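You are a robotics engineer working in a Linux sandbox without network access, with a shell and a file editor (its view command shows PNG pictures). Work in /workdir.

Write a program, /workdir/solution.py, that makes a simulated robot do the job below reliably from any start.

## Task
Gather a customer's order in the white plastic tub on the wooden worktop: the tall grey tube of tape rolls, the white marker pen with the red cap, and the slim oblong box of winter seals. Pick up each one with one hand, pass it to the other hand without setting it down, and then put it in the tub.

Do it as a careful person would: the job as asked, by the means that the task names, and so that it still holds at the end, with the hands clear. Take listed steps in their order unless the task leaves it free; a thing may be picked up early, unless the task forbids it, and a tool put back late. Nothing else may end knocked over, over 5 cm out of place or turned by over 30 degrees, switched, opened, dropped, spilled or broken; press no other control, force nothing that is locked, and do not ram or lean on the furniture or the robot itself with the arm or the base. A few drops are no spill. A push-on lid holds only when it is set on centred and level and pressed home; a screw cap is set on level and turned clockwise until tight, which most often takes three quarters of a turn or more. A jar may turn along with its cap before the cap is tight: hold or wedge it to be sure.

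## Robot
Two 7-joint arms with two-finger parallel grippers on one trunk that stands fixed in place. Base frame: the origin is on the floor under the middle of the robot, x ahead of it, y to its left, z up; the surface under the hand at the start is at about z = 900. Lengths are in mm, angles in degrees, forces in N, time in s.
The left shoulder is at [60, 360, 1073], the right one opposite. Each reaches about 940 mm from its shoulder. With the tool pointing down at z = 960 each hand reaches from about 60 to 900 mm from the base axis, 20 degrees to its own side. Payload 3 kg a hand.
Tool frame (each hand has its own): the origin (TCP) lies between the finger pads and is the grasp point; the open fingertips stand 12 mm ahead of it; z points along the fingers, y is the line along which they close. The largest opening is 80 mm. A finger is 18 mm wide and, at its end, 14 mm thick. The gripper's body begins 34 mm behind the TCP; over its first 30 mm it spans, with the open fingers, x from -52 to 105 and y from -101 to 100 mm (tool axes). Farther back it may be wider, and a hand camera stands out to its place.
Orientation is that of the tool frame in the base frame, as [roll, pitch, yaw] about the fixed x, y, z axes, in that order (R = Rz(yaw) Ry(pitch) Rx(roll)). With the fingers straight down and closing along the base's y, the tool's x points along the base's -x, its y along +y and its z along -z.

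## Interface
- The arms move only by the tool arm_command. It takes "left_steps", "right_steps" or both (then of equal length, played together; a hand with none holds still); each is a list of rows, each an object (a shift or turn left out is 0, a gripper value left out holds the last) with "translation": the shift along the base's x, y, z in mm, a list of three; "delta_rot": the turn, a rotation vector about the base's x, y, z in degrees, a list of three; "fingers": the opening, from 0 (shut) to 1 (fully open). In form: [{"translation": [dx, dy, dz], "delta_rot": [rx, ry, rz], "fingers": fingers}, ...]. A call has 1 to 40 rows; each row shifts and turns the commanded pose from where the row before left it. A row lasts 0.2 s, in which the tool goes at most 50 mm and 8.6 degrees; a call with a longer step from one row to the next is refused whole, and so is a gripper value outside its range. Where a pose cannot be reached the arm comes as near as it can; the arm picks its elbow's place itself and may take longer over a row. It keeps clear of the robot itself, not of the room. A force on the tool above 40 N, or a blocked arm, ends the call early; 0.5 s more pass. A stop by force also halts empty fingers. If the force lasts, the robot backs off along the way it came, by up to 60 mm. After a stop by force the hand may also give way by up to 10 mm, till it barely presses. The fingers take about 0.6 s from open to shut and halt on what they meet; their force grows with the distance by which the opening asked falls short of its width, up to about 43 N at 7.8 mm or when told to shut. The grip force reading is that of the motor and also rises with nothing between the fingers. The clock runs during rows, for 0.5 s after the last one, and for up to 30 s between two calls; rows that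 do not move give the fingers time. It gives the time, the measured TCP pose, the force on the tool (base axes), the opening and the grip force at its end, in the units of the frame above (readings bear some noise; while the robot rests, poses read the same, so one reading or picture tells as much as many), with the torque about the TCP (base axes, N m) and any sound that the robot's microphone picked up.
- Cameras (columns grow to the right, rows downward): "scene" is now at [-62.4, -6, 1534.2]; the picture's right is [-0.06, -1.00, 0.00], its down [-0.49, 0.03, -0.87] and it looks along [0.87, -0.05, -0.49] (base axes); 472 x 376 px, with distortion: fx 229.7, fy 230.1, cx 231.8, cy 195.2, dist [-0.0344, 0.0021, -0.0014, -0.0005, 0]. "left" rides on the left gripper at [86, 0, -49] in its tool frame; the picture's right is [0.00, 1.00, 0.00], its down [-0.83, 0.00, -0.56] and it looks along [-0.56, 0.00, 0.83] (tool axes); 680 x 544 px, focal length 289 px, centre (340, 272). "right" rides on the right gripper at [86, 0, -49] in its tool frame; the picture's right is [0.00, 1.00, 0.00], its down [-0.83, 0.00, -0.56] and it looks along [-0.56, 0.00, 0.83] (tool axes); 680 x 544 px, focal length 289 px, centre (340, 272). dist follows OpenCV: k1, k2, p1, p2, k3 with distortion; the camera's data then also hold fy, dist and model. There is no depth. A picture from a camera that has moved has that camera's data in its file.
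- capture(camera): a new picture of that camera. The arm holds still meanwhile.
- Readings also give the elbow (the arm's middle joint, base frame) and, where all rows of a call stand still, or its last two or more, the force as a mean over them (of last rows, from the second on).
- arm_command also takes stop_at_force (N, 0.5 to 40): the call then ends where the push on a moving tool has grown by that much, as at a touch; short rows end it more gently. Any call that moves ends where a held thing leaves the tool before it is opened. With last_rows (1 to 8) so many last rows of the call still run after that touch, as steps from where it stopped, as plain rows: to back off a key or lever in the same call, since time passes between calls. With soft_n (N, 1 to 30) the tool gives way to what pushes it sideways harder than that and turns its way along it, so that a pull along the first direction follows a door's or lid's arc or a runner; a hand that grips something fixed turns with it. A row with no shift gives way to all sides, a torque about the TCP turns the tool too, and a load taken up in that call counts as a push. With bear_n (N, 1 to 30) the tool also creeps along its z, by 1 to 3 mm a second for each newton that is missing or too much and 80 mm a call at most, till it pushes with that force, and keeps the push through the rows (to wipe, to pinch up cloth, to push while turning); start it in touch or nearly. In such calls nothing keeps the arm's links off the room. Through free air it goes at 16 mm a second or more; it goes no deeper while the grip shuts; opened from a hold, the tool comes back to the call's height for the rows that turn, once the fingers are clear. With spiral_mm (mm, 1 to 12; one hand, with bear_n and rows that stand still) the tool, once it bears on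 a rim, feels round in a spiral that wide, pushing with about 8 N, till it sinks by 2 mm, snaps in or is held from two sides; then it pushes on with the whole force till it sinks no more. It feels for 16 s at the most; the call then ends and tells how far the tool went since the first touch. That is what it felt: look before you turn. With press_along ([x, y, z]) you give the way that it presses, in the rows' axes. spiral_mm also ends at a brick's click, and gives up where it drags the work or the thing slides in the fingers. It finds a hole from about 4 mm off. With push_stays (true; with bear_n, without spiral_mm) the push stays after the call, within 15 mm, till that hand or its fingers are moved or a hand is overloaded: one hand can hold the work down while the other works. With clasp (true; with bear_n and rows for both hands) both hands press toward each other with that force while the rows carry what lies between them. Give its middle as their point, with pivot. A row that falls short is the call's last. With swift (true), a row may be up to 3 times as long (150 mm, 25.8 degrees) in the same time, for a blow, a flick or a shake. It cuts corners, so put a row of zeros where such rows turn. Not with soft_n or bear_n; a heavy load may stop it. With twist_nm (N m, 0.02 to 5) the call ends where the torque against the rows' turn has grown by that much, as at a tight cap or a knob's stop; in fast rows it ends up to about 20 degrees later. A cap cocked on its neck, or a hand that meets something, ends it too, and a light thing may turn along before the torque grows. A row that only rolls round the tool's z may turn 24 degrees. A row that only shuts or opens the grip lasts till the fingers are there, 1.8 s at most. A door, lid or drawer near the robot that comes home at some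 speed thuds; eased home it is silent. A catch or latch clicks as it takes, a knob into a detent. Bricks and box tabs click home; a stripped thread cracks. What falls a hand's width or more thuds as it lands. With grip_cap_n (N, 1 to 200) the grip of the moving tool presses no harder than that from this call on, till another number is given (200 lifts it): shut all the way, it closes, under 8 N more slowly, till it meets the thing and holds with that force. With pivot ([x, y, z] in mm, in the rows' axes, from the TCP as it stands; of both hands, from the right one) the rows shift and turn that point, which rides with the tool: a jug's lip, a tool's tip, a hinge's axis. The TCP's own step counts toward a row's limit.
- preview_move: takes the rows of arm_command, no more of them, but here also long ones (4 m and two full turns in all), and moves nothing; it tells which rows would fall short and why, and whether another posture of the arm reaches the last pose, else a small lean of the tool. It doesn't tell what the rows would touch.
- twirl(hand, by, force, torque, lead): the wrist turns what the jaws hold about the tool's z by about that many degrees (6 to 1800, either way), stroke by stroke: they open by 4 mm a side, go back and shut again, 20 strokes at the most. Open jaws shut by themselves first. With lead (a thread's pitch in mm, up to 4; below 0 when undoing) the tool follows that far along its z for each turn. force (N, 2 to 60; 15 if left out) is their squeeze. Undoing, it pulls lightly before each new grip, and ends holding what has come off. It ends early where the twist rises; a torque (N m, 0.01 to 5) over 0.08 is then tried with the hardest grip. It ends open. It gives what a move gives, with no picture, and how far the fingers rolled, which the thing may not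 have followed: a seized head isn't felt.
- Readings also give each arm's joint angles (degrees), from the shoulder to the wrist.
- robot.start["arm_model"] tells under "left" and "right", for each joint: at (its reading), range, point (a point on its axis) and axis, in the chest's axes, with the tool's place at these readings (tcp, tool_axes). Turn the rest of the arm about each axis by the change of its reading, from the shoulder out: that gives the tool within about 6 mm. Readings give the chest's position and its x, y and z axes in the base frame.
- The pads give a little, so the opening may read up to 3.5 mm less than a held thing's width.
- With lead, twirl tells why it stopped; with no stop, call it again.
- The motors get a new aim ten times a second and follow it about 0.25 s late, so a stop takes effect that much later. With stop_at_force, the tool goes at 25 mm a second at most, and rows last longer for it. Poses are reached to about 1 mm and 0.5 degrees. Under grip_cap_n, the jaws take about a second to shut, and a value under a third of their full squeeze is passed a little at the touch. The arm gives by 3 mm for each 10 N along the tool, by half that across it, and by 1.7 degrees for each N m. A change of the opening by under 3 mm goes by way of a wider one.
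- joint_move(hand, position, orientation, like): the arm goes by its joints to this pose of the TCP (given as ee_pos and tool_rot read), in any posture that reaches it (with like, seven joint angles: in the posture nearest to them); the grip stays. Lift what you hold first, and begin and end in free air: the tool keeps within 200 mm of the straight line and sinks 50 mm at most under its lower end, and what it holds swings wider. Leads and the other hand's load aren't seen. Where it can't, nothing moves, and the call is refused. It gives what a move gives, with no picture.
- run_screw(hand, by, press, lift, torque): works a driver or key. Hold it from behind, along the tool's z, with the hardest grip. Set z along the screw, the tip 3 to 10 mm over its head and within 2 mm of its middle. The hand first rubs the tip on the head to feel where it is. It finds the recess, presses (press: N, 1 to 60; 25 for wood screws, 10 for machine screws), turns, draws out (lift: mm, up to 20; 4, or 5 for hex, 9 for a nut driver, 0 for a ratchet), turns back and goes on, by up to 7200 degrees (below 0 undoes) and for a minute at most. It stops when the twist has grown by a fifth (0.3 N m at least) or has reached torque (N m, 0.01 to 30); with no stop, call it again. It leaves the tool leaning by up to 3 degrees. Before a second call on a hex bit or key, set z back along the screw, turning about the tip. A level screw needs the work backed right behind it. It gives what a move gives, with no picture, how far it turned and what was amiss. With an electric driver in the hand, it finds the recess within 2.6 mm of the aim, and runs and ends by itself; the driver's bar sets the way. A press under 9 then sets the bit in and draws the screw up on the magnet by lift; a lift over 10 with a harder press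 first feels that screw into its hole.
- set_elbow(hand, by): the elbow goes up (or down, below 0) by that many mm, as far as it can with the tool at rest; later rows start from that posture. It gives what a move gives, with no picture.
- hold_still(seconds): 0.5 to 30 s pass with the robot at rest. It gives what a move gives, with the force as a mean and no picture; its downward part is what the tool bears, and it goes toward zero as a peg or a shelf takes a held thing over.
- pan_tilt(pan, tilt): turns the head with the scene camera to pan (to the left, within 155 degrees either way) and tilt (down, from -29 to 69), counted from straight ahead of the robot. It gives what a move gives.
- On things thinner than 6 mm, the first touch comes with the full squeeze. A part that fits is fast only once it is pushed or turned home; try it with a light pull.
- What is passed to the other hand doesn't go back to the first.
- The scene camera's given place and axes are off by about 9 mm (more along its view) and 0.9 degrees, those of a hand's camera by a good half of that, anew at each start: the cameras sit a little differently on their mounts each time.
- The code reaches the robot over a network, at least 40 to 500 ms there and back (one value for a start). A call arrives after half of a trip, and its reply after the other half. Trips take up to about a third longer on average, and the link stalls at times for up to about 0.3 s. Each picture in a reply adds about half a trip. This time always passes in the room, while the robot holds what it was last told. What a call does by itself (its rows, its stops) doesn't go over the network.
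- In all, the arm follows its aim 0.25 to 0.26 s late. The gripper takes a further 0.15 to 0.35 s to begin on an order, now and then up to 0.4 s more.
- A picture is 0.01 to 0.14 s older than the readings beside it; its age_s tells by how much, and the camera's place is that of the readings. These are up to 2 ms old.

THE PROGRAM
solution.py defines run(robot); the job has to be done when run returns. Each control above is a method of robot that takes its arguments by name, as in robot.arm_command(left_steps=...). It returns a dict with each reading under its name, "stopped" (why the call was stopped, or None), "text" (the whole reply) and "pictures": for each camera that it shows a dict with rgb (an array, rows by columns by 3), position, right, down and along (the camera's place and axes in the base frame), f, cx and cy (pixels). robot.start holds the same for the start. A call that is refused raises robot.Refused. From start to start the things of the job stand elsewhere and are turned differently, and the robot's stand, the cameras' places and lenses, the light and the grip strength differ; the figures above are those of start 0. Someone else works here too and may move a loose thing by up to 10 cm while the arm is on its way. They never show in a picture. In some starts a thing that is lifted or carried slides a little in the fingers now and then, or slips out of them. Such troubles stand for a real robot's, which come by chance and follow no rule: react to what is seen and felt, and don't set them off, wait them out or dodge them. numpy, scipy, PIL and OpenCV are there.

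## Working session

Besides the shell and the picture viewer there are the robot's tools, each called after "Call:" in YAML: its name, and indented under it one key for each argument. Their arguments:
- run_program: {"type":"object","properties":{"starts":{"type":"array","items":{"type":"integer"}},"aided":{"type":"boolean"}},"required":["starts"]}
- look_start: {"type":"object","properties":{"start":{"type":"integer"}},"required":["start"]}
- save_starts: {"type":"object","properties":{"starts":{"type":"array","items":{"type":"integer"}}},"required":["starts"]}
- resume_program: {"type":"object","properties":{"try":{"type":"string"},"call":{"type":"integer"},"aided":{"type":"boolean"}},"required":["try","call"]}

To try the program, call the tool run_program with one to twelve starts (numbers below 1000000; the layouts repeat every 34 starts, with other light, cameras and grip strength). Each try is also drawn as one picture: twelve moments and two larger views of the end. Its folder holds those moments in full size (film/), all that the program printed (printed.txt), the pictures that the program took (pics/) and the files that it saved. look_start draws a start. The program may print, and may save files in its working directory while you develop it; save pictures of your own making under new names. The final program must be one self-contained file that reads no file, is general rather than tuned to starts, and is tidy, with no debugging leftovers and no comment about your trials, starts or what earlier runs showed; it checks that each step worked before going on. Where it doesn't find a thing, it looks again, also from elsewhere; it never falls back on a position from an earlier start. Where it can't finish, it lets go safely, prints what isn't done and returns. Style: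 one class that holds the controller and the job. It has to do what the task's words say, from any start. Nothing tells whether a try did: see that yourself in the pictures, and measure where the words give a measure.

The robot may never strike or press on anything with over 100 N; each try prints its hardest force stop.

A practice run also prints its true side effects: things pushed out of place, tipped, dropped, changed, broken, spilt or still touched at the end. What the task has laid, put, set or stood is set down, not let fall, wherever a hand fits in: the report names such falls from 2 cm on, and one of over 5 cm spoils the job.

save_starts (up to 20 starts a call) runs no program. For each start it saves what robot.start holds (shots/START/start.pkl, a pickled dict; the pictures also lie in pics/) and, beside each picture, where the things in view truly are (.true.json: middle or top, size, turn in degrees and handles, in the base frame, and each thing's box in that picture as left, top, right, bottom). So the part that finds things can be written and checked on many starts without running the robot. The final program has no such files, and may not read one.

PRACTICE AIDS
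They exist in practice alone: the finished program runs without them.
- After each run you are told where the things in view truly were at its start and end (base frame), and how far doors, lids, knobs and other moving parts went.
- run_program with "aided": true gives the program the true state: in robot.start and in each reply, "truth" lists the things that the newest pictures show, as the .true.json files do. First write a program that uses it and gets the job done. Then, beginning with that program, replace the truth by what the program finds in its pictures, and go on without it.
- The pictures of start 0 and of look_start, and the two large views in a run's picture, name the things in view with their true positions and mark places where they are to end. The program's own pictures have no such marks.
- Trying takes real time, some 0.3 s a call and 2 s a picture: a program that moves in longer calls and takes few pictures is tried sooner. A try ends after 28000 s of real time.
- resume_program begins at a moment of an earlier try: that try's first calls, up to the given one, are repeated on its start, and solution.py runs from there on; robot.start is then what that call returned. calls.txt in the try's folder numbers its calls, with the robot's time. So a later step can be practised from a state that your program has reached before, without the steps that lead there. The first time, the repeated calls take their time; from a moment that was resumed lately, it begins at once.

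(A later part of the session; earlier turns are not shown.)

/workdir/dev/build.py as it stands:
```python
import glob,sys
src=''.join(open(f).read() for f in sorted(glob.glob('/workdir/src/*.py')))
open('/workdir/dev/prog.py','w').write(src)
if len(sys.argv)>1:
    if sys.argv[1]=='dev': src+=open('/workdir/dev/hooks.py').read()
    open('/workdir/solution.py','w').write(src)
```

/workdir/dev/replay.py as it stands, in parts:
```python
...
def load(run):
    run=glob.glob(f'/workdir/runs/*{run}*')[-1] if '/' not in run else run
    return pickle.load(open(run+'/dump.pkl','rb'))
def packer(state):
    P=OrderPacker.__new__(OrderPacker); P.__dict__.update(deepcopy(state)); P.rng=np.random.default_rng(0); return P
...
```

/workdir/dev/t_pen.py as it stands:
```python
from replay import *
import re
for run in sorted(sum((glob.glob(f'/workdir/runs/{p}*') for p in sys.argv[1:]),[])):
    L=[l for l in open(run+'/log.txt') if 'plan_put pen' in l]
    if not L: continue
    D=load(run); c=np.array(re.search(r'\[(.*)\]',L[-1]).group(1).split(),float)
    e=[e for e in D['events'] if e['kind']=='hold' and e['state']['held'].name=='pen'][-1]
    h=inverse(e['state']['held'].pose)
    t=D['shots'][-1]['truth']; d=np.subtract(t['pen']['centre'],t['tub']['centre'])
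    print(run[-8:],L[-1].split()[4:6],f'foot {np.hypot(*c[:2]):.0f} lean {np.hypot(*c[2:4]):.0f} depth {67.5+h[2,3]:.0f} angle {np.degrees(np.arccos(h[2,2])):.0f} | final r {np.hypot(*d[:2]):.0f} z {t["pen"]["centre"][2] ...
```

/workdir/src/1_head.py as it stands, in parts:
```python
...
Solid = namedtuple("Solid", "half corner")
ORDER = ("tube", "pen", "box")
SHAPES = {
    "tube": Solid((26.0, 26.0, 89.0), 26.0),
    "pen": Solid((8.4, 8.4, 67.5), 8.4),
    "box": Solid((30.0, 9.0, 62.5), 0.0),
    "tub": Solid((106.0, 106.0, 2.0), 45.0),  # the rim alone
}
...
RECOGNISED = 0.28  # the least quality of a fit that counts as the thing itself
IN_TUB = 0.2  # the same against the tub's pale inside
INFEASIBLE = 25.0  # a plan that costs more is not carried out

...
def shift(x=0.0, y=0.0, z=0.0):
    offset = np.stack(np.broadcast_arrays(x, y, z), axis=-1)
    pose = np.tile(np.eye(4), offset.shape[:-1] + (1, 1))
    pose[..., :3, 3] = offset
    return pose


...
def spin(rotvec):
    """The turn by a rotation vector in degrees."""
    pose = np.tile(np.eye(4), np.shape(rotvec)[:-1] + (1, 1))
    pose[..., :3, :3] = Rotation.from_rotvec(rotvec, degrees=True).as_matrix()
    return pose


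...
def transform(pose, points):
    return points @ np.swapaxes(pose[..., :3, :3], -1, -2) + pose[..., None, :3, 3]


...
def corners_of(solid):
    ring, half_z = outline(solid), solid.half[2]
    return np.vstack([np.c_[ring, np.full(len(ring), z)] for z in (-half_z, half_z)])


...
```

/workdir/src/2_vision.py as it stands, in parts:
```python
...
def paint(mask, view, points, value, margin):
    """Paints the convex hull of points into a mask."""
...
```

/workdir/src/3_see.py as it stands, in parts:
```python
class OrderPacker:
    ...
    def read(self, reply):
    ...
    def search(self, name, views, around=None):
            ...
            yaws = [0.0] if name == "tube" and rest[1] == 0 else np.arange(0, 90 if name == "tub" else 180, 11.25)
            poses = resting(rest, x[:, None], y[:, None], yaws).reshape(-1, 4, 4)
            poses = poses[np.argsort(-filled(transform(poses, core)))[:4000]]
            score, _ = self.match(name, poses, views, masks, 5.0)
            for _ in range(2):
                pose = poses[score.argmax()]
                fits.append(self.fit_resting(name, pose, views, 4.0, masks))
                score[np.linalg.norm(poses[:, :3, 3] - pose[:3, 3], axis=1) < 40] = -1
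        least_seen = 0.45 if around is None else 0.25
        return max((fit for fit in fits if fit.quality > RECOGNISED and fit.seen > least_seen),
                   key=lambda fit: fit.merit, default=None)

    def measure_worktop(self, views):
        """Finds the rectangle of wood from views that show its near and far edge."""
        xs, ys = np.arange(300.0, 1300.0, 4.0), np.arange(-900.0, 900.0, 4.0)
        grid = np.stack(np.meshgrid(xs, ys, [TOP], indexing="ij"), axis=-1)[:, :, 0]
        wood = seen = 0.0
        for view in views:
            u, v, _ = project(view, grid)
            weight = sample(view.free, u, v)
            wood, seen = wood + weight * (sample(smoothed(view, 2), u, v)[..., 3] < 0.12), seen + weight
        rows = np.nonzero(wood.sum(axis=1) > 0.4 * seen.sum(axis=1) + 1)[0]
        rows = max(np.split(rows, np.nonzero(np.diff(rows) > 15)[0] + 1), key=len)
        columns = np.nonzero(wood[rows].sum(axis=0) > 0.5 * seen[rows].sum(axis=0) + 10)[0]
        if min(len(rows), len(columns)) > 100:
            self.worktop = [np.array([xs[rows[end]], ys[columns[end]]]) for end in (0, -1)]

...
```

```bash
cd /workdir; cat dev/replay.py dev/zoom.py dev/fake.py; cat runs/014_start46/log.txt | grep -v 'try \|  fit' | head -120; cat runs/014_start46/printed.txt
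```

```text
import sys,pickle,types,glob
from copy import deepcopy
sys.path.insert(0,'/workdir/dev')
from prog import *
np.set_printoptions(suppress=True,precision=1,linewidth=200)
def load(run):
    run=glob.glob(f'/workdir/runs/*{run}*')[-1] if '/' not in run else run
    return pickle.load(open(run+'/dump.pkl','rb'))
def packer(state):
    P=OrderPacker.__new__(OrderPacker); P.__dict__.update(deepcopy(state)); P.rng=np.random.default_rng(0); return P
def view(D,i):
    s=D['shots'][i]; P=packer(s['state']); pic=dict(s['picture']); pic['rgb']=cv2.imdecode(pic['rgb'],1)
    v=P.view_of(s['hand'],pic); v.rgb=pic['rgb']; return v
def draw(img,v,name,pose,col):
    u,w,d=project(v,transform(pose,corners_of(SHAPES[name])))
    if (d>5).all(): cv2.polylines(img,[cv2.convexHull(np.c_[u,w].astype(np.int32))],True,col,1)
def sheet(imgs,path,cols=2,scale=1):
    imgs=list(imgs)
    while len(imgs)%cols: imgs.append(np.zeros_like(imgs[0]))
    im=np.vstack([np.hstack(imgs[k:k+cols]) for k in range(0,len(imgs),cols)])
    cv2.imwrite(path,cv2.resize(im,None,fx=scale,fy=scale,interpolation=cv2.INTER_AREA)[...,::-1])
if __name__=='__main__':
    D=load(sys.argv[1]); out=[]
    for i in map(int,sys.argv[2:]):
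        v=view(D,i); img=v.rgb.copy(); st=D['shots'][i]['state']
        for n,p in st['places'].items(): draw(img,v,n,p,(0,200,255))
        for e in D['events']:
            if i in e['views']:
                if e.get('fit'): draw(img,v,e['name'],e['fit'].pose,(0,255,0))
                if 'pose' in e: draw(img,v,e['state']['held'].name,e['pose'],(255,0,255))
        cv2.putText(img,str(i),(5,20),0,0.7,(255,255,0),2); out.append(img)
    n=len(out); sheet(out,'/workdir/pics/replay.png',cols=2 if n<5 else 3,scale=1 if n<5 else 0.7)
"""zoomed overlays: python3 zoom.py RUN name idx... (green fit, red truth)"""
from replay import *
D=load(sys.argv[1]); name=sys.argv[2]; out=[]
for i in map(int,sys.argv[3:]):
    v=view(D,i); pose=None
    for e in D['events']:
        if i in e['views']:
            if e.get('name')==name and e.get('fit'): pose=e['fit'].pose
            if 'pose' in e and e['state']['held'].name==name: pose=e['pose']
    t=D['shots'][i]['truth'][name]; true=pose.copy(); true[:3,3]=t['centre']
    u,w,d=project(v,transform(pose,corners_of(SHAPES[name]))); c=np.array([(u.min()+u.max())/2,(w.min()+w.max())/2]); h=max(np.ptp(u),np.ptp(w))/2+30; h=min(h,300)
    k=300/h; M=np.array([[k,0,300-k*c[0]],[0,k,300-k*c[1]]]); img=cv2.warpAffine(v.rgb,M,(600,600),flags=cv2.INTER_CUBIC)
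    for p,col in ((pose,(0,255,0)),(true,(0,0,255))):
        u,w,d=project(v,transform(p,corners_of(SHAPES[name]))); cv2.polylines(img,[cv2.convexHull((np.c_[u,w,np.ones(len(u))]@M.T).astype(np.int32))],True,col,1)
    cv2.putText(img,str(i),(5,20),0,0.7,(255,255,0),2); out.append(img)
    print(i,D['shots'][i]['hand'],D['shots'][i]['state']['mount'][D['shots'][i]['hand']][:3,3])
sheet(out,'/workdir/pics/replay.png',cols=2)
"""kinematic stand-in: tests the planners on all layouts"""
import os,sys,pickle,json,time,types
sys.path.insert(0,'/workdir/dev')
from prog import *
from t_start import NM
def truth(i):
    th={}
    for c in ['scene','left','right']:
        for t in json.load(open(f'/workdir/shots/{i}/pics/000_{c}.true.json'))['things']:
            n=NM[t['name']]; th[n]=resting(RESTS[n][0],*t['centre'][:2],t['yaw'])
    return th
def tilt(T): return np.degrees(np.arccos(-T[2,2]))
class K(OrderPacker):
    def jump(s,h,T,gap=None):
        s.measured[h]=s.tool[h]=T; s.joints[h]=[0]*6+[posture(h,T).roll]
        if gap is not None: s.gap[h]=gap
    def travel(s,h,goal,gap=None):
        p=s.plan_path(h,goal,max(gap or 0,s.gap[h]))
        assert np.abs(p[-1]-goal).max()<1e-3,(p[-1],goal)
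        s.worst=max(s.worst,posture(h,np.array(p)).strain.max()); s.jump(h,goal,gap)
if __name__=='__main__':
  for i in map(int,sys.argv[1:]) if len(sys.argv)>1 else range(34):
    P=K(types.SimpleNamespace(start=pickle.load(open(f'/workdir/shots/{i}/start.pkl','rb'))))
    f=550 if i in(4,8,13,31,33) else 500
    P.worktop=(np.array([f,-650]),np.array([f+595,850])); P.places=truth(i); P.worst=0
    P.park('left');P.park('right')
    for n in ORDER:
        t0=time.time(); g,t='right','left'; line=f'{i} {n:4}'; P.worst=0
        try:
            G,put=P.plan_packing(n); g=G.hand; t=OTHER[g]; line+=' '+g[0]; t1=time.time()
            d=put.hold[:3,2]; line+=f' put {put.cost:4.1f} b{np.degrees(np.arctan2(d[0],d[2])):3.0f} tt{tilt(put.way[-1]):3.0f} th{tilt(put.thing):3.0f} e{put.choice[7]:3.0f} r{np.hypot(*put.choice[:2]):3.0f} d{put.choice[6]:3.0f}'
            if os.environ.get('PUT'):
                P.packed.add(n)
                P.places[n]=settled(n,put.thing,P.places['tub']); print(line,end=' | ' if n!='box' else '\n',flush=True); continue
            t2=time.time()
            line+=f' | gr {G.cost:4.1f} t{tilt(G.tool):3.0f} sk{np.linalg.norm(rotvec_between(G.tool@G.hold,P.places[n])):3.0f}'
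            P.park(t); P.travel(g,G.tool@shift(z=-HOVER),G.gap); P.jump(g,moved(G.tool,35*unit(2*UP-G.tool[:3,2])),G.width)
            del P.places[n]; P.held=SimpleNamespace(name=n,hand=g,pose=G.hold,passed=False); t3=time.time()
            gap=80 if n=='tube' else 50
            H=P.plan_pass(put.hold,gap); t4=time.time()
            line+=f' | pass {H.cost:4.1f} {(H.giver@P.held.pose)[:3,3].astype(int)} t{tilt(H.giver):3.0f},{tilt(H.taker):3.0f}'
            P.travel(g,H.giver); P.travel(t,H.taker@shift(z=-HOVER),gap); P.jump(t,H.taker,2*SHAPES[n].half[1])
            P.held=SimpleNamespace(name=n,hand=t,pose=put.hold,passed=True); P.jump(g,H.giver@shift(z=-HOVER),G.width+24)
            P.park(g); P.travel(t,put.way[0]); P.watch_tub(g,put.way); P.held=None; P.packed.add(n); P.places[n]=put.thing
            P.places[n]=settled(n,put.thing,P.places['tub'])
            P.jump(t,moved(put.way[-1],70*unit(UP-put.way[-1][:3,2])),50); P.park(t)
            line+=f' w{P.worst:.0f} {t1-t0:.1f} {t2-t1:.1f} {t4-t3:.1f} {time.time()-t0:.0f}s'
        except Exception as e:
            line+=' FAIL '+repr(e)[:150]; print(line); 
            if not isinstance(e,RuntimeError): raise
            break
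        print(line,flush=True)
   0.0 c0   == survey ('tub', 'tube', 'pen', 'box')
   4.9 c6   search tub [2, 3] q0.81 s0.90 [ 830.6  128.  1008. ] err [-1.4  0.   0. ] -0
   4.9 c6   search tube [2, 3] q0.42 s1.00 [ 755.3 -225.4  926. ] err [122.3  13.6 -63. ] 90 BIG
   4.9 c6   search pen [2, 3] q0.81 s1.00 [579.5  48.3 908.6] err [-0.5  1.3 -0.4] -0
   4.9 c6   search box [2, 3] q0.36 s0.87 [ 630.3 -244.   962.5] err [-138.7  -39.    32.5] -48 BIG
   4.9 c6   == pick tube
   4.9 c6   packing tube right 0.1 1.6 [ 41.3 -20.8  -1.9   1.2  -0.5  28.7  14.8   7. ]
  35.6 c11    near tube [4] q0.31 s0.83 [ 739.8 -215.8  926. ] err [106.8  23.2 -63. ] 90 BIG
  35.6 c11  plan_grasp tube right 0.0 [ 752.3 -245.2  932. ] z [ 10.9  11.5 -98.7]
  40.0 c14    near tube [5] q0.30 s1.00 [ 792.4 -191.9  926. ] err [159.4  47.1 -63. ] 90 BIG
  40.0 c14    near box [5] q0.62 s0.77 [ 746.  -227.8  962.5] err [-23.  -22.8  32.5] -48 BIG
  40.0 c14  !! pick RuntimeError('something has been moved')
  40.0 c14  == survey ('tub', 'tube', 'pen', 'box')
  49.3 c20    near tub [6, 7] q0.79 s0.91 [ 830.6  128.4 1008. ] err [-1.4  0.4  0. ] -0
  49.3 c20    near pen [6, 7] q0.79 s1.00 [579.5  48.6 908.6] err [-0.5  1.6 -0.4] -0
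  49.3 c20    near box [6, 7] q0.35 s0.96 [ 644.6 -258.2  962.5] err [-124.4  -53.2   32.5] -48 BIG
  49.3 c20  search tube [6, 7] q0.46 s0.86 [ 754.8 -225.4  926. ] err [121.8  13.6 -63. ] 90 BIG
  49.3 c20  == pick tube
  49.3 c20  packing tube right 0.2 1.6 [ 45.  -13.6  -2.2   0.1   0.8  28.2  14.9   7.9]
  72.0 c25    near tube [8] none
  72.0 c25  plan_grasp tube right 0.2 [ 750.8 -245.4  932.1] z [   0.8    1.7 -100. ]
  76.6 c28    near box [9] q0.39 s0.59 [ 644.1 -232.5  962.5] err [-124.9  -27.5   32.5] -48 BIG
  76.6 c28    near tube [9] q0.34 s1.00 [ 794.6 -193.2  926. ] err [161.6  45.8 -63. ] 90 BIG
  76.6 c28  !! pick RuntimeError('something has been moved')
  76.6 c28  == survey ('tub', 'tube', 'pen', 'box')
  86.7 c36    near tub [10, 11] q0.78 s0.91 [ 830.5  128.2 1008. ] err [-1.5  0.2  0. ] -0
  86.7 c36    near pen [10, 11] q0.75 s1.00 [579.7  48.3 908.6] err [-0.3  1.3 -0.4] 0
  86.7 c36    near box [10, 11] q0.34 s1.00 [ 645.3 -259.   962.5] err [-123.7  -54.    32.5] -48 BIG
  86.7 c36  search tube [10, 11] q0.46 s0.85 [ 755.  -225.5  926. ] err [122.   13.5 -63. ] 90 BIG
  86.7 c36  == pick tube
  86.7 c36  packing tube right 0.2 1.6 [ 44.1 -16.5  -2.2   0.3  -4.7  28.1  15.2   8.1]
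 109.0 c41    near tube [12] q0.37 s1.00 [ 797.2 -195.1  926. ] err [164.2  43.9 -63. ] 90 BIG
 109.0 c41  plan_grasp tube right 0.2 [ 787.7 -205.   931.4] z [   0.5   -0.  -100. ]
 113.8 c44    near tube [13] q0.40 s0.88 [ 745.6 -202.6  926. ] err [112.6  36.4 -63. ] 90 BIG
 121.7 c48  gap right 0 -> 17.4 F [0.6, 0.9, 0.4] at [ 790.3 -197.3  931.7]
 123.5 c49  gap right 80 -> 79.7 F [0.1, -0.3, -0.3] at [ 790.3 -197.2  931.6]
 125.1 c50  !! pick RuntimeError('the tube is not in the jaws')
 125.1 c50  == survey ('tub', 'tube', 'pen', 'box')
 132.2 c56    near tub [14, 15] q0.78 s0.91 [ 830.6  128.  1008. ] err [-1.4  0.   0. ] -0
 132.2 c56    near pen [14, 15] q0.79 s1.00 [579.5  48.2 908.6] err [-0.5  1.2 -0.4] 0
 132.2 c56    near box [14, 15] q0.42 s0.84 [ 648.1 -265.8  962.5] err [-128.9  -52.8   32.5] -48 BIG
 132.2 c56    near tube [14, 15] q0.40 s0.90 [ 763.8 -233.3  926. ] err [130.8   5.7 -63. ] 90 BIG
 132.2 c56  == pick tube
 132.2 c56  packing tube right 0.2 1.6 [ 41.6 -20.7  -1.6   0.3   0.2  26.9  15.5  10. ]
 158.4 c61    near tube [16] q0.36 s1.00 [ 804.9 -202.9  926. ] err [171.9  36.1 -63. ] 90 BIG
 158.4 c61  plan_grasp tube right 0.1 [ 760.9 -253.1  932.2] z [  4.    5.9 -99.7]
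 163.8 c64    near box [17] q0.45 s0.54 [ 643.1 -227.2  962.5] err [-133.9  -14.2   32.5] -48 BIG
 163.8 c64    near tube [17] q0.34 s1.00 [ 801.3 -200.5  926. ] err [168.3  38.5 -63. ] 90 BIG
 163.8 c64  plan_grasp tube right 0.0 [ 782.6 -221.9  931.9] z [ 13.3  15.5 -97.9]
 170.1 c67    near tube [18] q0.33 s1.00 [ 801.8 -199.8  926. ] err [168.8  39.2 -63. ] 90 BIG
 177.7 c71  gap right 0 -> 17.6 F [0.9, 0.4, 2.6] at [ 784.5 -220.8  935.6]
 179.5 c72  gap right 80 -> 80.0 F [0.4, 0.2, -0.4] at [ 784.  -221.   935.4]
 181.1 c73  !! pick RuntimeError('the tube is not in the jaws')
 181.1 c73  == survey ('tub', 'tube', 'pen', 'box')
 189.4 c79    near tub [19, 20] q0.81 s0.91 [ 830.3  128.3 1008. ] err [-1.7  0.3  0. ] -0
 189.4 c79    near pen [19, 20] q0.80 s1.00 [579.5  48.7 908.6] err [-0.5  1.7 -0.4] 0
 189.4 c79    near box [19, 20] q0.39 s0.92 [ 647.4 -266.3  962.5] err [-137.6  -46.3   32.5] -49 BIG
 189.4 c79    near tube [19, 20] q0.35 s0.94 [ 771.6 -241.   926. ] err [138.6  -3.  -63. ] 90 BIG
 189.4 c79  == pick tube
 189.4 c79  packing tube right 0.0 1.6 [ 36.6 -30.1  -1.8   0.7   2.2  27.2  15.4   8.5]
 215.3 c84    near tube [21] q0.33 s1.00 [ 811.7 -209.6  926. ] err [178.7  28.4 -63. ] 90 BIG
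 215.3 c84  plan_grasp tube right 0.0 [ 793.3 -231.1  931.8] z [ 12.9  14.8 -98.1]
 220.4 c87    near tube [22] q0.33 s1.00 [ 809.2 -206.2  926. ] err [176.2  31.8 -63. ] 90 BIG
 228.1 c91  gap right 0 -> 17.3 F [-0.7, 1.2, 1.9] at [ 789.3 -227.3  932.2]
 230.0 c92  gap right 80 -> 80.1 F [0.2, -0.2, 0.8] at [ 790.6 -227.8  933. ]
 231.6 c93  !! pick RuntimeError('the tube is not in the jaws')
 231.6 c93  == survey ('tub', 'tube', 'pen', 'box')
 238.7 c99    near tub [23, 24] q0.81 s0.90 [ 830.2  128.1 1008. ] err [-1.8  0.1  0. ] -0
 238.7 c99    near pen [23, 24] q0.80 s1.00 [579.2  48.3 908.6] err [-0.8  1.3 -0.4] -0
 238.7 c99    near box [23, 24] q0.34 s0.93 [ 643.1 -258.3  962.5] err [-148.9  -32.3   32.5] -49 BIG
 238.7 c99    near tube [23, 24] q0.35 s0.93 [ 776.5 -244.7  926. ] err [143.5  -6.7 -63. ] 90 BIG
 238.7 c99  == pick tube
 238.7 c99  packing tube right 0.0 1.5 [58.5 13.6 -1.9  0.1  0.4 28.9 15.   8.7]
 265.3 c104   near tube [25] none
 265.3 c104 plan_grasp tube right 0.1 [ 802.  -238.2  933. ] z [ 13.2  13.8 -98.2]
 270.3 c107   near tube [26] q0.31 s1.00 [ 822.1 -165.1  926. ] err [189.1  72.9 -63. ] 90 BIG
 277.8 c111 gap right 0 -> 17.5 F [-0.2, -0.2, 0.7] at [ 797.3 -233.9  932.8]
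 279.6 c112 gap right 80 -> 79.6 F [0.2, 0.5, 0.1] at [ 797.3 -233.9  932.8]
 281.2 c113 !! pick RuntimeError('the tube is not in the jaws')
 281.2 c113 == survey ('tub', 'tube', 'pen', 'box')
 289.0 c119   near tub [27, 28] q0.79 s0.91 [ 830.5  128.2 1008. ] err [-1.5  0.2  0. ] -0
 289.0 c119   near pen [27, 28] q0.78 s1.00 [579.7  48.4 908.6] err [-0.3  1.4 -0.4] -0
 289.0 c119   near box [27, 28] q0.34 s0.95 [ 644.2 -258.2  962.5] err [-154.8  -26.2   32.5] -48 BIG
 289.0 c119   near tube [27, 28] q0.37 s0.94 [ 783.4 -249.7  926. ] err [150.4 -11.7 -63. ] 90 BIG
 289.0 c119 == pick tube
 289.0 c119 packing tube right 0.0 1.7 [ 33.4 -36.3  -1.9   1.1   0.8  25.4  15.7  10. ]
 311.9 c124   near tube [29] q0.32 s1.00 [ 807.5 -205.1  926. ] err [174.5  32.9 -63. ] 90 BIG
 311.9 c124 plan_grasp tube right 0.0 [ 807.8 -244.7  931.4] z [ 12.2  13.7 -98.3]
 316.4 c127   near tube [30] q0.33 s1.00 [ 823.2 -218.5  926. ] err [190.2  19.5 -63. ] 90 BIG
 324.6 c131 gap right 0 -> 17.1 F [-0.3, -0.3, 0.1] at [ 803.2 -239.6  932. ]
 326.3 c132 gap right 80 -> 79.6 F [0.0, -0.1, -0.5] at [ 803.2 -239.7  932. ]
 327.9 c133 !! pick RuntimeError('the tube is not in the jaws')
 327.9 c133 == survey ('tub', 'tube', 'pen', 'box')
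 335.8 c139   near tub [31, 32] q0.79 s0.91 [ 830.5  128.3 1008. ] err [-1.5  0.3  0. ] -0
 335.8 c139   near pen [31, 32] q0.78 s1.00 [579.5  48.4 908.6] err [-0.5  1.4 -0.4] -0
 335.8 c139   near box [31, 32] q0.34 s0.94 [ 644.  -258.6  962.5] err [-161.   -20.6   32.5] -47 BIG
 335.8 c139   near tube [31, 32] q0.36 s0.96 [ 790.1 -258.1  926. ] err [157.1 -20.1 -63. ] 90 BIG
 335.8 c139 == pick tube
 335.8 c139 packing tube right 0.0 1.6 [49.9 -3.2 -2.1 -0.2  3.7 27.2 15.6  9.4]
 358.1 c144   near tube [33] q0.34 s1.00 [ 831.2 -226.3  926. ] err [198.2  11.7 -63. ] 90 BIG
 358.1 c144 plan_grasp tube right 0.0 [ 812.1 -247.   932. ] z [ 12.1  12.4 -98.5]
 362.7 c147   near tube [34] q0.33 s1.00 [ 829.1 -225.1  926. ] err [196.1  12.9 -63. ] 90 BIG
 370.4 c151 gap right 0 -> 17.3 F [0.2, -0.2, 0.2] at [ 809.6 -246.   932.8]
 372.2 c152 gap right 80 -> 80.0 F [0.7, 0.0, 0.1] at [ 809.6 -246.   932.8]
 373.8 c153 !! pick RuntimeError('the tube is not in the jaws')
 373.8 c153 == pick pen
 373.8 c153 packing pen right 0.1 2.5 [-29.2  60.6  -4.6  10.1 -33.   14.6  12.5  12.6]
 393.4 c156 set_elbow right 13.536098648891993 [19.8, 23.4, 27.6, 103.3, -23.9, 56.1, -88.8]
 393.4 c157   near pen [35] q0.98 s0.98 [581.5  49.3 908.6] err [ 1.5  2.3 -0.4] 0
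 400.9 c161 gap right 0 -> 16.0 F [0.1, 0.2, -1.3] at [546.5  70.4 914.7]
 402.2 c163 hold True change [-0.6 -0.6 -1.3] [-0.2  0.6 -0.2]
 402.2 c163 == hand_over
 402.2 c163 plan_pass 2.5 [615.6 257.1 982.8] [ 91.8  -2.5 -39.5] [ 669.2  281.3 1058.3] [-34.6  -9.9 -93.3]
 412.4 c169 hold True change [-1.3 -0.1  0.8] [ 0.1 -1.   0.4]
 419.5 c173 hold True change [-0.8 -0.3  1.5] [ 0.2 -0.6 -0. ]
 423.7 c174 gap left 0 -> 17.2 F [0.2, 0.0, -0.3] at [ 673.2  279.5 1056. ]
 425.1 c175 gap right 40 -> 40.1 F [0.3, -0.9, 0.0] at [618.1 256.9 983.1]
 426.7 c176 == put
 438.4 c180 plan_put pen left 5.6 [-24.4  55.6  -7.2   8.2 -34.9  15.7  11.9  13.2]
 447.5 c182 STOP stopped in row 32 (left hand): the held thing left the tool; the commanded pose is now the measured one [[0.6, 0.6, -0.6]]
Setback with the tube: something has been moved.
Setback with the tube: something has been moved.
Setback with the tube: the tube is not in the jaws.
Setback with the tube: the tube is not in the jaws.
Setback with the tube: the tube is not in the jaws.
Setback with the tube: the tube is not in the jaws.
Setback with the tube: the tube is not in the jaws.
Setback with the tube: the tube is not in the jaws.
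Setback with the pen: the pen slipped out.
Setback with the box: something has been moved.
Setback with the box: the box does not stay where it is.
Setback with the box: something has been moved.
All three things were passed and are in the tub.
time 907.3 pics 91 calls 390 cpu 365
```

```bash
cd /workdir/dev; export OPENBLAS_NUM_THREADS=1; python3 build.py; python3 replay.py 014_start46 2 3
```

```text
(no output)
```

View /workdir/pics/replay.png

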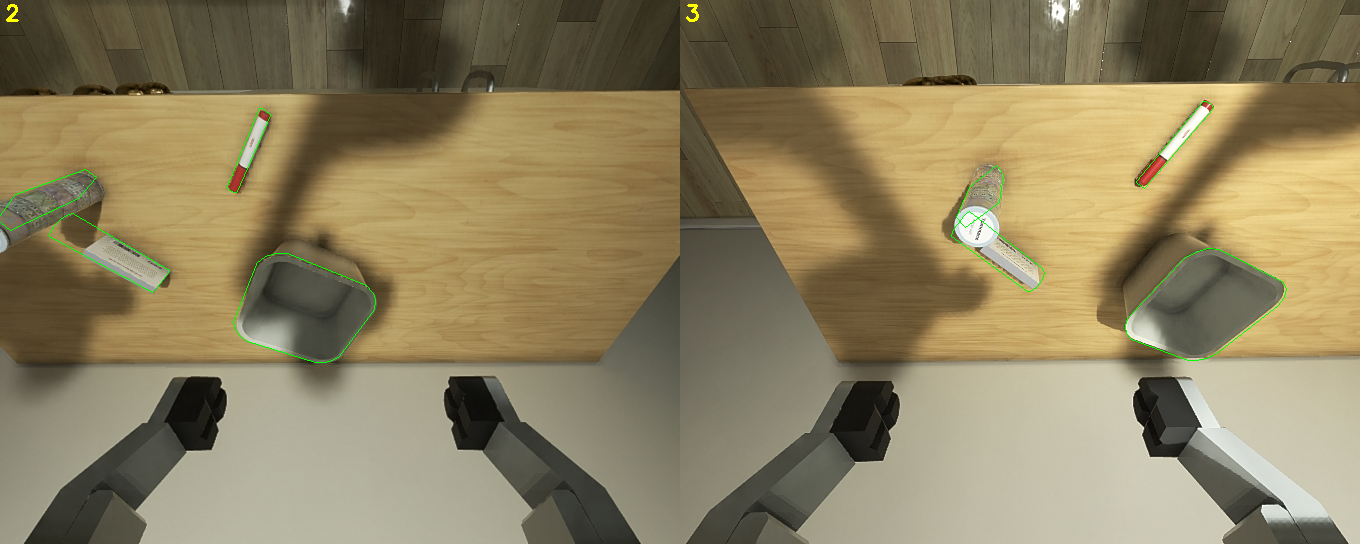

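```bash
cd /workdir; export OPENBLAS_NUM_THREADS=1; cp -r src src_ctx5; python3 - <<'E'
import re
p='src/2_vision.py'; s=open(p).read()
s=s.rstrip('\n')+'''


def overlap(name, pose, views, masks):
    """How closely a thing's silhouette coincides with a patch that is not wood, from 0 to 1."""
    solid = SHAPES[name]
    grown = Solid(np.add(solid.half, 14.0), solid.corner and solid.corner + 14.0)
    common, union = 35.0, 50.0
    for view, mask in zip(views, masks):
        zone = np.zeros_like(mask)
        paint(zone, view, transform(pose, corners_of(grown)), 1, 0)
        paint(zone, view, transform(pose, corners_of(solid)), 2, 0)
        foreign = np.clip(view.layers[..., 3] / 0.1 - 0.5, 0, 1)
        inside, around = (foreign[(mask == 1) & (zone == k)] for k in (2, 1))
        common, union = common + inside.sum(), union + inside.size + around.sum()
    return common / union


'''
open(p,'w').write(s)
p='src/3_see.py'; s=open(p).read()
old=s[s.index("        least_seen = 0.45 if around is None else 0.25"):s.index("    def measure_worktop")]
new='''        fits = [fit for fit in fits if fit.quality > RECOGNISED and fit.seen > (0.45 if around is None else 0.25)]
        for fit in fits:
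            fit.likeness = fit.merit + overlap(name, fit.pose, views, masks)
        return max(fits, key=lambda fit: fit.likeness, default=None)

    def identify(self, views):
        """Finds the things on the worktop anew, the clearest first so that no other is taken for it."""
        names = [name for name in ORDER if not self.held or self.held.name != name]
        self.places = {name: pose for name, pose in self.places.items() if name == "tub" or name in self.packed}
        while names:
            fits = {name: self.search(name, views) for name in names}
            likeness = {name: fit.likeness - 0.25 * (name in self.packed) for name, fit in fits.items() if fit}
            name = max(likeness, key=likeness.get, default=None)
            if name is None or likeness[name] < IDENTIFIED:
                return
            self.places[name] = fits[name].pose
            self.packed.discard(name)
            names.remove(name)

'''
s=s.replace(old,new); open(p,'w').write(s)
p='src/1_head.py'; s=open(p).read()
s=s.replace("INFEASIBLE = 25.0","IDENTIFIED = 1.0  # the least likeness by which a thing is told from the others\nINFEASIBLE = 25.0")
open(p,'w').write(s)
E
python3 dev/build.py
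cat > dev/t_ident.py <<'E'
"""identify on every recorded survey; optional extra camera error"""
from replay import *
import time,os
noise=float(os.environ.get('NOISE',0)); rng=np.random.default_rng(int(os.environ.get('SEED',1)))
class P2(OrderPacker):
    def search(s,name,views,around=None):
        f=super().search(name,views,around); s.tr.append((name,f)); return f
cur=None
for c in pickle.load(open(sys.argv[1],'rb')):
    if len(sys.argv)>2 and not any(k in c['run'] for k in sys.argv[2:]): continue
    if cur!=c['run']: D=load(c['run']); cur=c['run']
    P=packer(c['state']); P.__class__=P2; P.tr=[]; vs=[view(D,i) for i in c['views']]
    for v in vs: v.pose=v.pose@shift(*rng.normal(size=3)*2*noise)@spin(rng.normal(size=3)*0.3*noise)
    t0=time.time(); P.identify(vs); line=f"{c['run'][-11:]} {c['views']} {time.time()-t0:.0f}s"; 
    for n in ORDER:
        t=c['truth'].get(n); fs=[f for m,f in P.tr if m==n]; f=fs[-1] if fs else None
        found=n in P.places and n not in P.packed
        E=np.linalg.norm(f.pose[:3,3]-t['centre']) if f and t else -1
        if n in c['intub']: tag='PHANTOM' if found else 'tub'
        elif P.held and P.held.name==n: tag='held'
        else: tag='MISS' if not found else 'WRONG' if E>14 else 'ok'
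        line+=f' | {n} {tag} '+(f'L{f.likeness:.2f} q{f.quality:.2f} s{f.seen:.2f} e{E:.0f}' if f else '')
    print(line,flush=True)
E
cd dev; (python3 t_ident.py c1.pkl > i1.txt 2>&1 &) ; timeout 560 python3 t_ident.py c2.pkl > i2.txt 2>&1; wc -l i1.txt i2.txt; cat i1.txt i2.txt
```

```text
  27 i1.txt
  27 i2.txt
  54 total
014_start35 [2, 3] 14s | tube ok L1.45 q0.57 s0.83 e3 | pen ok L1.82 q0.95 s1.00 e3 | box ok L1.74 q0.80 s1.00 e5
014_start35 [36, 37] 6s | tube tub  | pen tub  | box tub 
014_start36 [2, 3] 12s | tube ok L1.52 q0.64 s0.88 e2 | pen ok L1.88 q0.98 s1.00 e2 | box ok L1.80 q0.85 s1.00 e5
014_start36 [17, 18] 17s | tube tub  | pen ok L1.83 q0.95 s1.00 e1 | box ok L1.77 q0.84 s1.00 e5
014_start37 [2, 3] 18s | tube ok L1.42 q0.55 s1.00 e2 | pen ok L1.67 q0.85 s0.95 e2 | box ok L1.30 q0.62 s0.85 e3
014_start37 [36, 37] 8s | tube tub  | pen tub  | box tub 
014_start38 [2, 3] 17s | tube ok L1.45 q0.57 s0.96 e3 | pen ok L1.67 q0.88 s1.00 e3 | box ok L1.68 q0.79 s1.00 e3
014_start38 [34, 35] 8s | tube tub  | pen tub  | box tub 
014_start40 [2, 3] 19s | tube ok L1.51 q0.65 s0.82 e4 | pen ok L1.71 q0.87 s1.00 e3 | box ok L1.64 q0.73 s1.00 e3
014_start40 [6, 7] 20s | tube ok L1.61 q0.70 s1.00 e3 | pen ok L1.71 q0.87 s1.00 e3 | box ok L1.62 q0.72 s1.00 e3
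014_start40 [30, 31] 13s | tube tub  | pen tub  | box ok L1.67 q0.80 s1.00 e3
014_start40 [32, 33] 12s | tube tub  | pen tub  | box ok L1.45 q0.67 s0.82 e3
014_start40 [34, 35] 14s | tube tub  | pen tub  | box ok L1.73 q0.83 s1.00 e3
014_start40 [36, 37] 16s | tube tub  | pen tub  | box ok L1.83 q0.88 s1.00 e2
014_start42 [2, 3] 16s | tube ok L1.34 q0.55 s0.67 e1 | pen ok L1.69 q0.89 s1.00 e2 | box ok L1.71 q0.79 s1.00 e2
014_start42 [36, 37] 7s | tube tub  | pen tub  | box tub 
014_start44 [2, 3] 15s | tube ok L1.41 q0.63 s0.64 e1 | pen ok L1.80 q0.93 s1.00 e2 | box ok L1.60 q0.79 s0.86 e1
014_start44 [38, 39] 7s | tube tub  | pen tub  | box tub 
014_start45 [2, 3] 21s | tube ok L1.48 q0.58 s1.00 e5 | pen ok L1.60 q0.76 s0.99 e2 | box ok L1.57 q0.70 s1.00 e5
014_start45 [36, 37] 8s | tube tub  | pen tub  | box tub 
014_start46 [2, 3] 19s | tube ok L1.31 q0.43 s0.80 e2 | pen ok L1.63 q0.81 s1.00 e1 | box ok L1.61 q0.74 s1.00 e2
014_start46 [6, 7] 14s | tube ok L1.31 q0.44 s0.79 e3 | pen ok L1.59 q0.79 s1.00 e2 | box ok L1.61 q0.74 s1.00 e3
014_start46 [10, 11] 14s | tube ok L1.32 q0.44 s0.81 e4 | pen ok L1.53 q0.75 s1.00 e1 | box ok L1.60 q0.73 s1.00 e3
014_start46 [41, 42] 19s | tube ok L1.33 q0.44 s0.84 e3 | pen ok L1.63 q0.84 s1.00 e4 | box ok L1.67 q0.77 s1.00 e2
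014_start46 [57, 58] 12s | tube ok L1.43 q0.62 s0.74 e4 | pen tub  | box ok L1.67 q0.74 s1.00 e4
014_start46 [62, 63] 17s | tube ok L1.44 q0.62 s0.74 e4 | pen tub  | box ok L1.65 q0.74 s1.00 e4
014_start46 [65, 66] 18s | tube ok L1.46 q0.63 s0.75 e3 | pen tub  | box ok L1.75 q0.80 s1.00 e2
008_start16 [2, 3] 12s | tube ok L1.37 q0.54 s0.72 e1 | pen ok L1.54 q0.76 s1.00 e2 | box ok L1.64 q0.76 s1.00 e1
008_start16 [6, 7] 10s | tube ok L1.40 q0.53 s0.82 e1 | pen ok L1.47 q0.73 s1.00 e2 | box ok L1.55 q0.72 s1.00 e1
008_start17 [2, 3] 12s | tube ok L1.50 q0.60 s0.96 e0 | pen ok L1.70 q0.87 s1.00 e2 | box ok L1.69 q0.81 s1.00 e2
008_start17 [37, 38] 6s | tube tub  | pen tub  | box tub 
008_start22 [2, 3] 24s | tube ok L1.43 q0.57 s0.82 e2 | pen ok L1.64 q0.87 s1.00 e3 | box ok L1.45 q0.64 s1.00 e3
008_start22 [17, 18] 18s | tube tub  | pen ok L1.60 q0.83 s1.00 e3 | box ok L1.46 q0.64 s1.00 e3
008_start50 [2, 3] 20s | tube ok L1.46 q0.62 s0.74 e1 | pen ok L1.80 q0.95 s1.00 e1 | box ok L1.70 q0.84 s1.00 e1
008_start50 [36, 37] 8s | tube tub  | pen tub  | box tub 
012_start21 [2, 3] 21s | tube ok L1.58 q0.68 s1.00 e0 | pen ok L1.85 q0.97 s1.00 e2 | box ok L1.65 q0.82 s0.89 e0
012_start21 [36, 37] 8s | tube tub  | pen tub  | box tub 
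012_start25 [2, 3] 19s | tube ok L1.39 q0.52 s0.87 e2 | pen ok L1.76 q0.92 s1.00 e4 | box ok L1.44 q0.70 s1.00 e4
012_start25 [36, 37] 10s | tube tub  | pen tub  | box tub 
012_start28 [2, 3] 22s | tube ok L1.58 q0.67 s0.96 e1 | pen ok L1.85 q0.99 s1.00 e3 | box ok L1.79 q0.86 s1.00 e3
012_start28 [36, 37] 7s | tube tub  | pen tub  | box tub 
012_start29 [2, 3] 14s | tube ok L1.57 q0.66 s1.00 e1 | pen ok L1.48 q0.67 s1.00 e2 | box ok L1.61 q0.75 s1.00 e3
012_start29 [34, 35] 6s | tube tub  | pen tub  | box tub 
/012_start7 [2, 3] 13s | tube ok L1.28 q0.41 s0.91 e1 | pen ok L1.15 q0.46 s1.00 e1 | box ok L1.32 q0.53 s1.00 e7
/012_start7 [16, 17] 20s | tube tub  | pen ok L1.66 q0.80 s1.00 e1 | box ok L1.32 q0.53 s1.00 e8
/012_start7 [19, 20] 19s | tube tub  | pen ok L1.64 q0.80 s1.00 e1 | box ok L1.33 q0.53 s1.00 e7
/012_start7 [23, 24] 18s | tube tub  | pen ok L1.66 q0.80 s1.00 e2 | box ok L1.34 q0.53 s1.00 e7
/012_start7 [27, 28] 16s | tube tub  | pen ok L1.66 q0.80 s1.00 e1 | box ok L1.32 q0.52 s1.00 e8
/012_start7 [31, 32] 18s | tube tub  | pen ok L1.40 q0.63 s1.00 e6 | box ok L1.35 q0.54 s1.00 e7
/012_start7 [51, 52] 11s | tube tub  | pen tub  | box ok L1.37 q0.55 s1.00 e9
/012_start9 [2, 3] 16s | tube ok L1.47 q0.60 s0.80 e2 | pen ok L1.63 q0.89 s0.85 e2 | box ok L1.67 q0.82 s0.92 e1
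/012_start9 [38, 39] 16s | tube tub  | pen tub  | box tub 
013_start28 [2, 3] 25s | tube ok L1.58 q0.67 s0.95 e1 | pen ok L1.83 q0.98 s1.00 e3 | box ok L1.79 q0.85 s1.00 e3
013_start28 [38, 39] 9s | tube tub  | pen tub  | box tub 
```

```bash
cd /workdir/dev; export OPENBLAS_NUM_THREADS=1; (NOISE=1 SEED=1 python3 t_ident.py c1.pkl start7 start22 start25 start16 start29 > i1.txt 2>&1 &) ; NOISE=1 SEED=2 timeout 560 python3 t_ident.py c2.pkl start46 start37 start42 start40 start45 > i2.txt 2>&1; sleep 20; cat i1.txt i2.txt
```

```text
014_start47 [2, 3] 16s | tube ok L1.50 q0.61 s0.92 e2 | pen ok L1.30 q0.58 s0.89 e1 | box ok L1.39 q0.59 s1.00 e3
014_start47 [34, 35] 9s | tube tub  | pen tub  | box tub 
```

```bash
cd /workdir/dev; export OPENBLAS_NUM_THREADS=1; pkill -f t_ident.py; sleep 1; (NOISE=1 SEED=1 python3 t_ident.py c2.pkl start7 start22 start25 start16 start29 > i3.txt 2>&1 &) ; NOISE=1 SEED=2 timeout 560 python3 t_ident.py c1.pkl start46 start37 start42 start40 start45 start47 > i4.txt 2>&1; cat i3.txt i4.txt
```

```text
008_start16 [2, 3] 22s | tube ok L1.40 q0.57 s0.71 e1 | pen ok L1.73 q0.89 s1.00 e5 | box ok L1.72 q0.83 s1.00 e4
008_start16 [6, 7] 15s | tube ok L1.27 q0.44 s0.82 e2 | pen ok L1.02 q0.50 s1.00 e6 | box ok L1.25 q0.49 s1.00 e4
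008_start22 [2, 3] 20s | tube ok L1.29 q0.45 s0.82 e9 | pen MISS L0.91 q0.45 s1.00 e7 | box ok L1.18 q0.46 s1.00 e14
008_start22 [17, 18] 19s | tube tub  | pen ok L1.33 q0.62 s1.00 e7 | box ok L1.51 q0.68 s1.00 e5
012_start25 [2, 3] 15s | tube ok L1.28 q0.45 s0.96 e1 | pen ok L1.45 q0.67 s1.00 e3 | box ok L1.40 q0.61 s0.84 e2
012_start25 [36, 37] 8s | tube tub  | pen tub  | box tub 
012_start29 [2, 3] 24s | tube ok L1.58 q0.66 s1.00 e4 | pen ok L1.71 q0.83 s1.00 e7 | box ok L1.64 q0.77 s1.00 e6
012_start29 [34, 35] 12s | tube tub  | pen tub  | box tub 
/012_start7 [2, 3] 12s | tube ok L1.20 q0.37 s0.91 e6 | pen MISS L0.99 q0.50 s1.00 e5 | box ok L1.28 q0.55 s1.00 e8
/012_start7 [16, 17] 17s | tube tub  | pen ok L1.34 q0.57 s1.00 e4 | box ok L1.33 q0.54 s1.00 e8
/012_start7 [19, 20] 17s | tube tub  | pen MISS L0.94 q0.38 s1.00 e9 | box ok L1.22 q0.51 s1.00 e14
/012_start7 [23, 24] 14s | tube tub  | pen ok L1.59 q0.79 s1.00 e4 | box ok L1.72 q0.82 s1.00 e3
/012_start7 [27, 28] 16s | tube tub L0.92 q0.43 s0.46 e169 | pen ok L1.60 q0.77 s1.00 e10 | box ok L1.24 q0.52 s1.00 e3
/012_start7 [31, 32] 20s | tube tub  | pen ok L1.09 q0.47 s1.00 e7 | box ok L1.39 q0.57 s1.00 e4
/012_start7 [51, 52] 11s | tube tub L0.92 q0.43 s0.47 e176 | pen tub  | box ok L1.22 q0.47 s1.00 e2
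014_start37 [2, 3] 21s | tube ok L1.49 q0.60 s1.00 e8 | pen ok L1.64 q0.81 s1.00 e6 | box ok L1.35 q0.65 s0.83 e8
014_start37 [36, 37] 9s | tube tub  | pen tub  | box tub 
014_start40 [2, 3] 23s | tube ok L1.38 q0.54 s0.84 e5 | pen ok L1.04 q0.46 s1.00 e3 | box ok L1.54 q0.69 s1.00 e1
014_start40 [6, 7] 20s | tube ok L1.72 q0.78 s1.00 e5 | pen ok L1.89 q0.99 s1.00 e3 | box ok L1.72 q0.80 s1.00 e6
014_start40 [30, 31] 11s | tube tub  | pen tub  | box ok L1.52 q0.68 s1.00 e6
014_start40 [32, 33] 11s | tube tub  | pen tub  | box ok L1.54 q0.76 s0.83 e4
014_start40 [34, 35] 17s | tube tub  | pen tub  | box ok L1.15 q0.45 s1.00 e7
014_start40 [36, 37] 17s | tube tub  | pen tub  | box ok L1.69 q0.77 s1.00 e2
014_start42 [2, 3] 17s | tube ok L1.28 q0.48 s0.69 e4 | pen ok L1.04 q0.46 s1.00 e7 | box ok L1.23 q0.44 s1.00 e4
014_start42 [36, 37] 7s | tube tub  | pen tub  | box tub 
014_start45 [2, 3] 24s | tube ok L1.55 q0.64 s1.00 e3 | pen ok L1.66 q0.82 s0.97 e1 | box ok L1.65 q0.78 s1.00 e4
014_start45 [36, 37] 6s | tube tub  | pen tub  | box tub 
014_start46 [2, 3] 18s | tube ok L1.43 q0.56 s0.80 e5 | pen ok L1.82 q0.97 s1.00 e4 | box ok L1.55 q0.71 s1.00 e5
014_start46 [6, 7] 19s | tube ok L1.33 q0.49 s0.80 e7 | pen ok L1.41 q0.65 s1.00 e1 | box ok L1.29 q0.50 s1.00 e3
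014_start46 [10, 11] 18s | tube ok L1.30 q0.43 s0.81 e5 | pen ok L1.71 q0.87 s1.00 e3 | box ok L1.60 q0.73 s1.00 e5
014_start46 [41, 42] 17s | tube ok L1.38 q0.50 s0.87 e2 | pen ok L1.45 q0.71 s1.00 e4 | box ok L1.51 q0.64 s1.00 e3
014_start46 [57, 58] 13s | tube ok L1.50 q0.66 s0.76 e7 | pen tub  | box ok L1.79 q0.83 s1.00 e9
014_start46 [62, 63] 15s | tube ok L1.34 q0.54 s0.74 e6 | pen tub  | box ok L1.39 q0.54 s1.00 e5
014_start46 [65, 66] 16s | tube ok L1.36 q0.60 s0.70 e8 | pen tub  | box ok L1.56 q0.69 s1.00 e14
014_start46 [79, 80] 11s | tube ok L1.28 q0.53 s0.72 e8 | pen tub  | box tub 
014_start47 [2, 3] 15s | tube ok L1.40 q0.54 s0.90 e5 | pen MISS L0.92 q0.42 s0.95 e7 | box ok L1.10 q0.44 s1.00 e9
014_start47 [34, 35] 7s | tube tub  | pen tub  | box tub 
```

```bash
cd /workdir/dev; export OPENBLAS_NUM_THREADS=1; pkill -f t_ident.py; python3 t_pen.py 008 009 01 2>&1 | cut -c1-220; grep -n "pen" ../runs/014_start46/log.txt | grep -v 'try \|near\|search' | tail -22 | cut -c1-200
```

```text
_start16 ['left', '0.9'] foot 84 lean 9 depth 10 angle 8 | final r 96 z 971.0 [902.0, 1039.0] hold err [-1.1  1.2 -1. ]
_start17 ['left', '0.5'] foot 82 lean 10 depth 10 angle 10 | final r 97 z 969.0 [902.0, 1036.0] hold err [ 1.3 -0.4  0.4]
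_start22 ['left', '0.3'] foot 79 lean 13 depth 6 angle 4 | final r 99 z 970.0 [903.0, 1038.0] hold err [-4.1 -0.3  0.1]
_start50 ['left', '0.7'] foot 82 lean 10 depth 6 angle 6 | final r 97 z 971.0 [903.0, 1039.0] hold err [-0.4  0.5 -1.5]
_start23 ['right', '3.2'] foot 49 lean 18 depth 14 angle 32 | final r 77 z 964.0 [901.0, 1026.0] hold err [1.  0.4 3. ]
_start21 ['left', '0.4'] foot 41 lean 19 depth 17 angle 1 | final r 28 z 913.0 [901.0, 924.0] hold err [  5.7  -0.9 -16.4]
_start25 ['left', '0.1'] foot 43 lean 19 depth 21 angle 1 | final r 38 z 931.0 [901.0, 962.0] hold err [ -2.6   2.4 -13.5]
_start28 ['left', '0.1'] foot 40 lean 19 depth 19 angle 1 | final r 16 z 912.0 [898.0, 926.0] hold err [ 3.3  2.5 -9.2]
_start29 ['left', '2.8'] foot 45 lean 17 depth 17 angle 3 | final r 80 z 965.0 [902.0, 1028.0] hold err [ 1.   1.3 -0.3]
2_start7 ['left', '1.1'] foot 38 lean 17 depth 22 angle 0 | final r 41 z 937.0 [903.0, 972.0] hold err [ 3.2  1.7 -4.3]
2_start9 ['left', '0.5'] foot 42 lean 19 depth 16 angle 5 | final r 83 z 963.0 [902.0, 1025.0] hold err [-1.4  0.9 -2. ]
_start28 ['left', '1.5'] foot 67 lean 12 depth 14 angle 26 | final r 93 z 968.0 [902.0, 1033.0] hold err [ 0.4  1.5 -1.7]
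_start35 ['left', '2.7'] foot 64 lean 10 depth 11 angle 8 | final r 92 z 969.0 [903.0, 1034.0] hold err [-0.9  0.7  0.4]
_start36 ['left', '2.2'] foot 65 lean 11 depth 10 angle 12 | final r 91 z 969.0 [902.0, 1036.0] hold err [0.7 0.9 2.6]
_start37 ['left', '2.7'] foot 66 lean 10 depth 9 angle 14 | final r 91 z 969.0 [902.0, 1036.0] hold err [-0.   0.9  0.8]
_start38 ['left', '1.5'] foot 65 lean 11 depth 12 angle 16 | final r 91 z 968.0 [903.0, 1034.0] hold err [ 0.2 -0.8  1.3]
_start40 ['left', '1.7'] foot 74 lean 12 depth 11 angle 8 | final r 95 z 970.0 [902.0, 1038.0] hold err [ 1.   1.2 -0.6]
_start42 ['left', '0.9'] foot 76 lean 12 depth 8 angle 4 | final r 98 z 970.0 [903.0, 1037.0] hold err [-0.6  1.3 -0. ]
_start44 ['left', '3.2'] foot 65 lean 10 depth 11 angle 13 | final r 93 z 969.0 [903.0, 1035.0] hold err [ 0.7  1.8 -0.6]
_start45 ['left', '1.3'] foot 69 lean 12 depth 9 angle 13 | final r 93 z 969.0 [902.0, 1036.0] hold err [-1.9 -2.  -1.6]
_start46 ['right', '3.1'] foot 64 lean 11 depth 16 angle 25 | final r 11 z 912.0 [898.0, 926.0] hold err [ 4.2  0.6 -1. ]
_start47 ['left', '1.4'] foot 74 lean 12 depth 11 angle 8 | final r 95 z 970.0 [902.0, 1037.0] hold err [ 0.6 -1.  -0. ]
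_start48 ['left', '1.6'] foot 72 lean 12 depth 13 angle 27 | final r 96 z 970.0 [902.0, 1038.0] hold err [-0.5 -0.2 -1. ]
_start49 ['left', '1.8'] foot 78 lean 13 depth 9 angle 13 | final r 96 z 971.0 [903.0, 1038.0] hold err [-0.5 -0.7 -2.2]
255: 448.8 c183 !! put RuntimeError('the pen slipped out')
256: 448.8 c183 == survey ('tub', 'tube', 'pen', 'box')
264: 458.4 c189 == pick pen
274: 458.4 c189 packing pen left 0.1 3.2 [-64.  -28.   -9.9  -3.7  -4.4  26.3  15.4   8. ]
275: 483.1 c194   fit pen [43] q1.00 s1.00 err [ 0.9 -0.4 -1.4] 1
278: 492.1 c200   fit pen [44] q0.81 s0.66 err [ 0.8  0.2 -1.1] 1
279: 492.1 c200   fit pen [44] q0.84 s0.66 err [ 1.3 -0.1 -0.7] 1
283: 505.7 c210   fit pen [45, 46] q0.77 s0.81 err [-0.7  1.  -1.5] 0
284: 505.7 c210   fit pen [45, 46] q0.72 s0.79 err [-0.4  1.6 -2.8] 1
286: 511.8 c214   fit pen [47, 48] q0.73 s0.82 err [-0.5  1.  -2. ] -0
287: 511.8 c214   fit pen [47, 48] q0.71 s0.83 err [-0.7  0.8 -2.1] 0
289: 514.7 c217   fit pen [49, 50] q0.72 s0.82 err [-0.4  0.7 -1.4] 0
290: 514.7 c217   fit pen [49, 50] q0.72 s0.82 err [-0.5  0.9 -1.3] 0
295: 526.6 c222 plan_put pen right 2.5 [-62.5 -21.5 -11.   -4.1 124.3 -28.3  13.2   8.7]
296: 542.0 c230   fit pen [51, 52] q0.60 s0.75 err [ 4.2  0.6 -1. ] -2
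297: 542.0 c230   fit pen [51, 52] q0.60 s0.75 err [ 4.5  0.6 -1.1] -2
301: 542.0 c230 plan_put pen right 3.1 [-60.  -22.3 -10.7  -3.3 126.  -28.8  13.1   7.5]
304: 562.7 c240 in tub pen [53, 54] none 54 [898.0, 926.0]
323: 588.5 c248 == survey ('tub', 'tube', 'pen', 'box')
352: 631.9 c269 == survey ('tub', 'tube', 'pen', 'box')
373: 659.9 c280 == survey ('tub', 'tube', 'pen', 'box')
419: 783.9 c335 in tub pen [77, 78] q0.23 s0.33 [796.5 133.8 965.6] err [-87.5 -17.2  53.6] -7 BIG 54 [898.0, 926.0]
```

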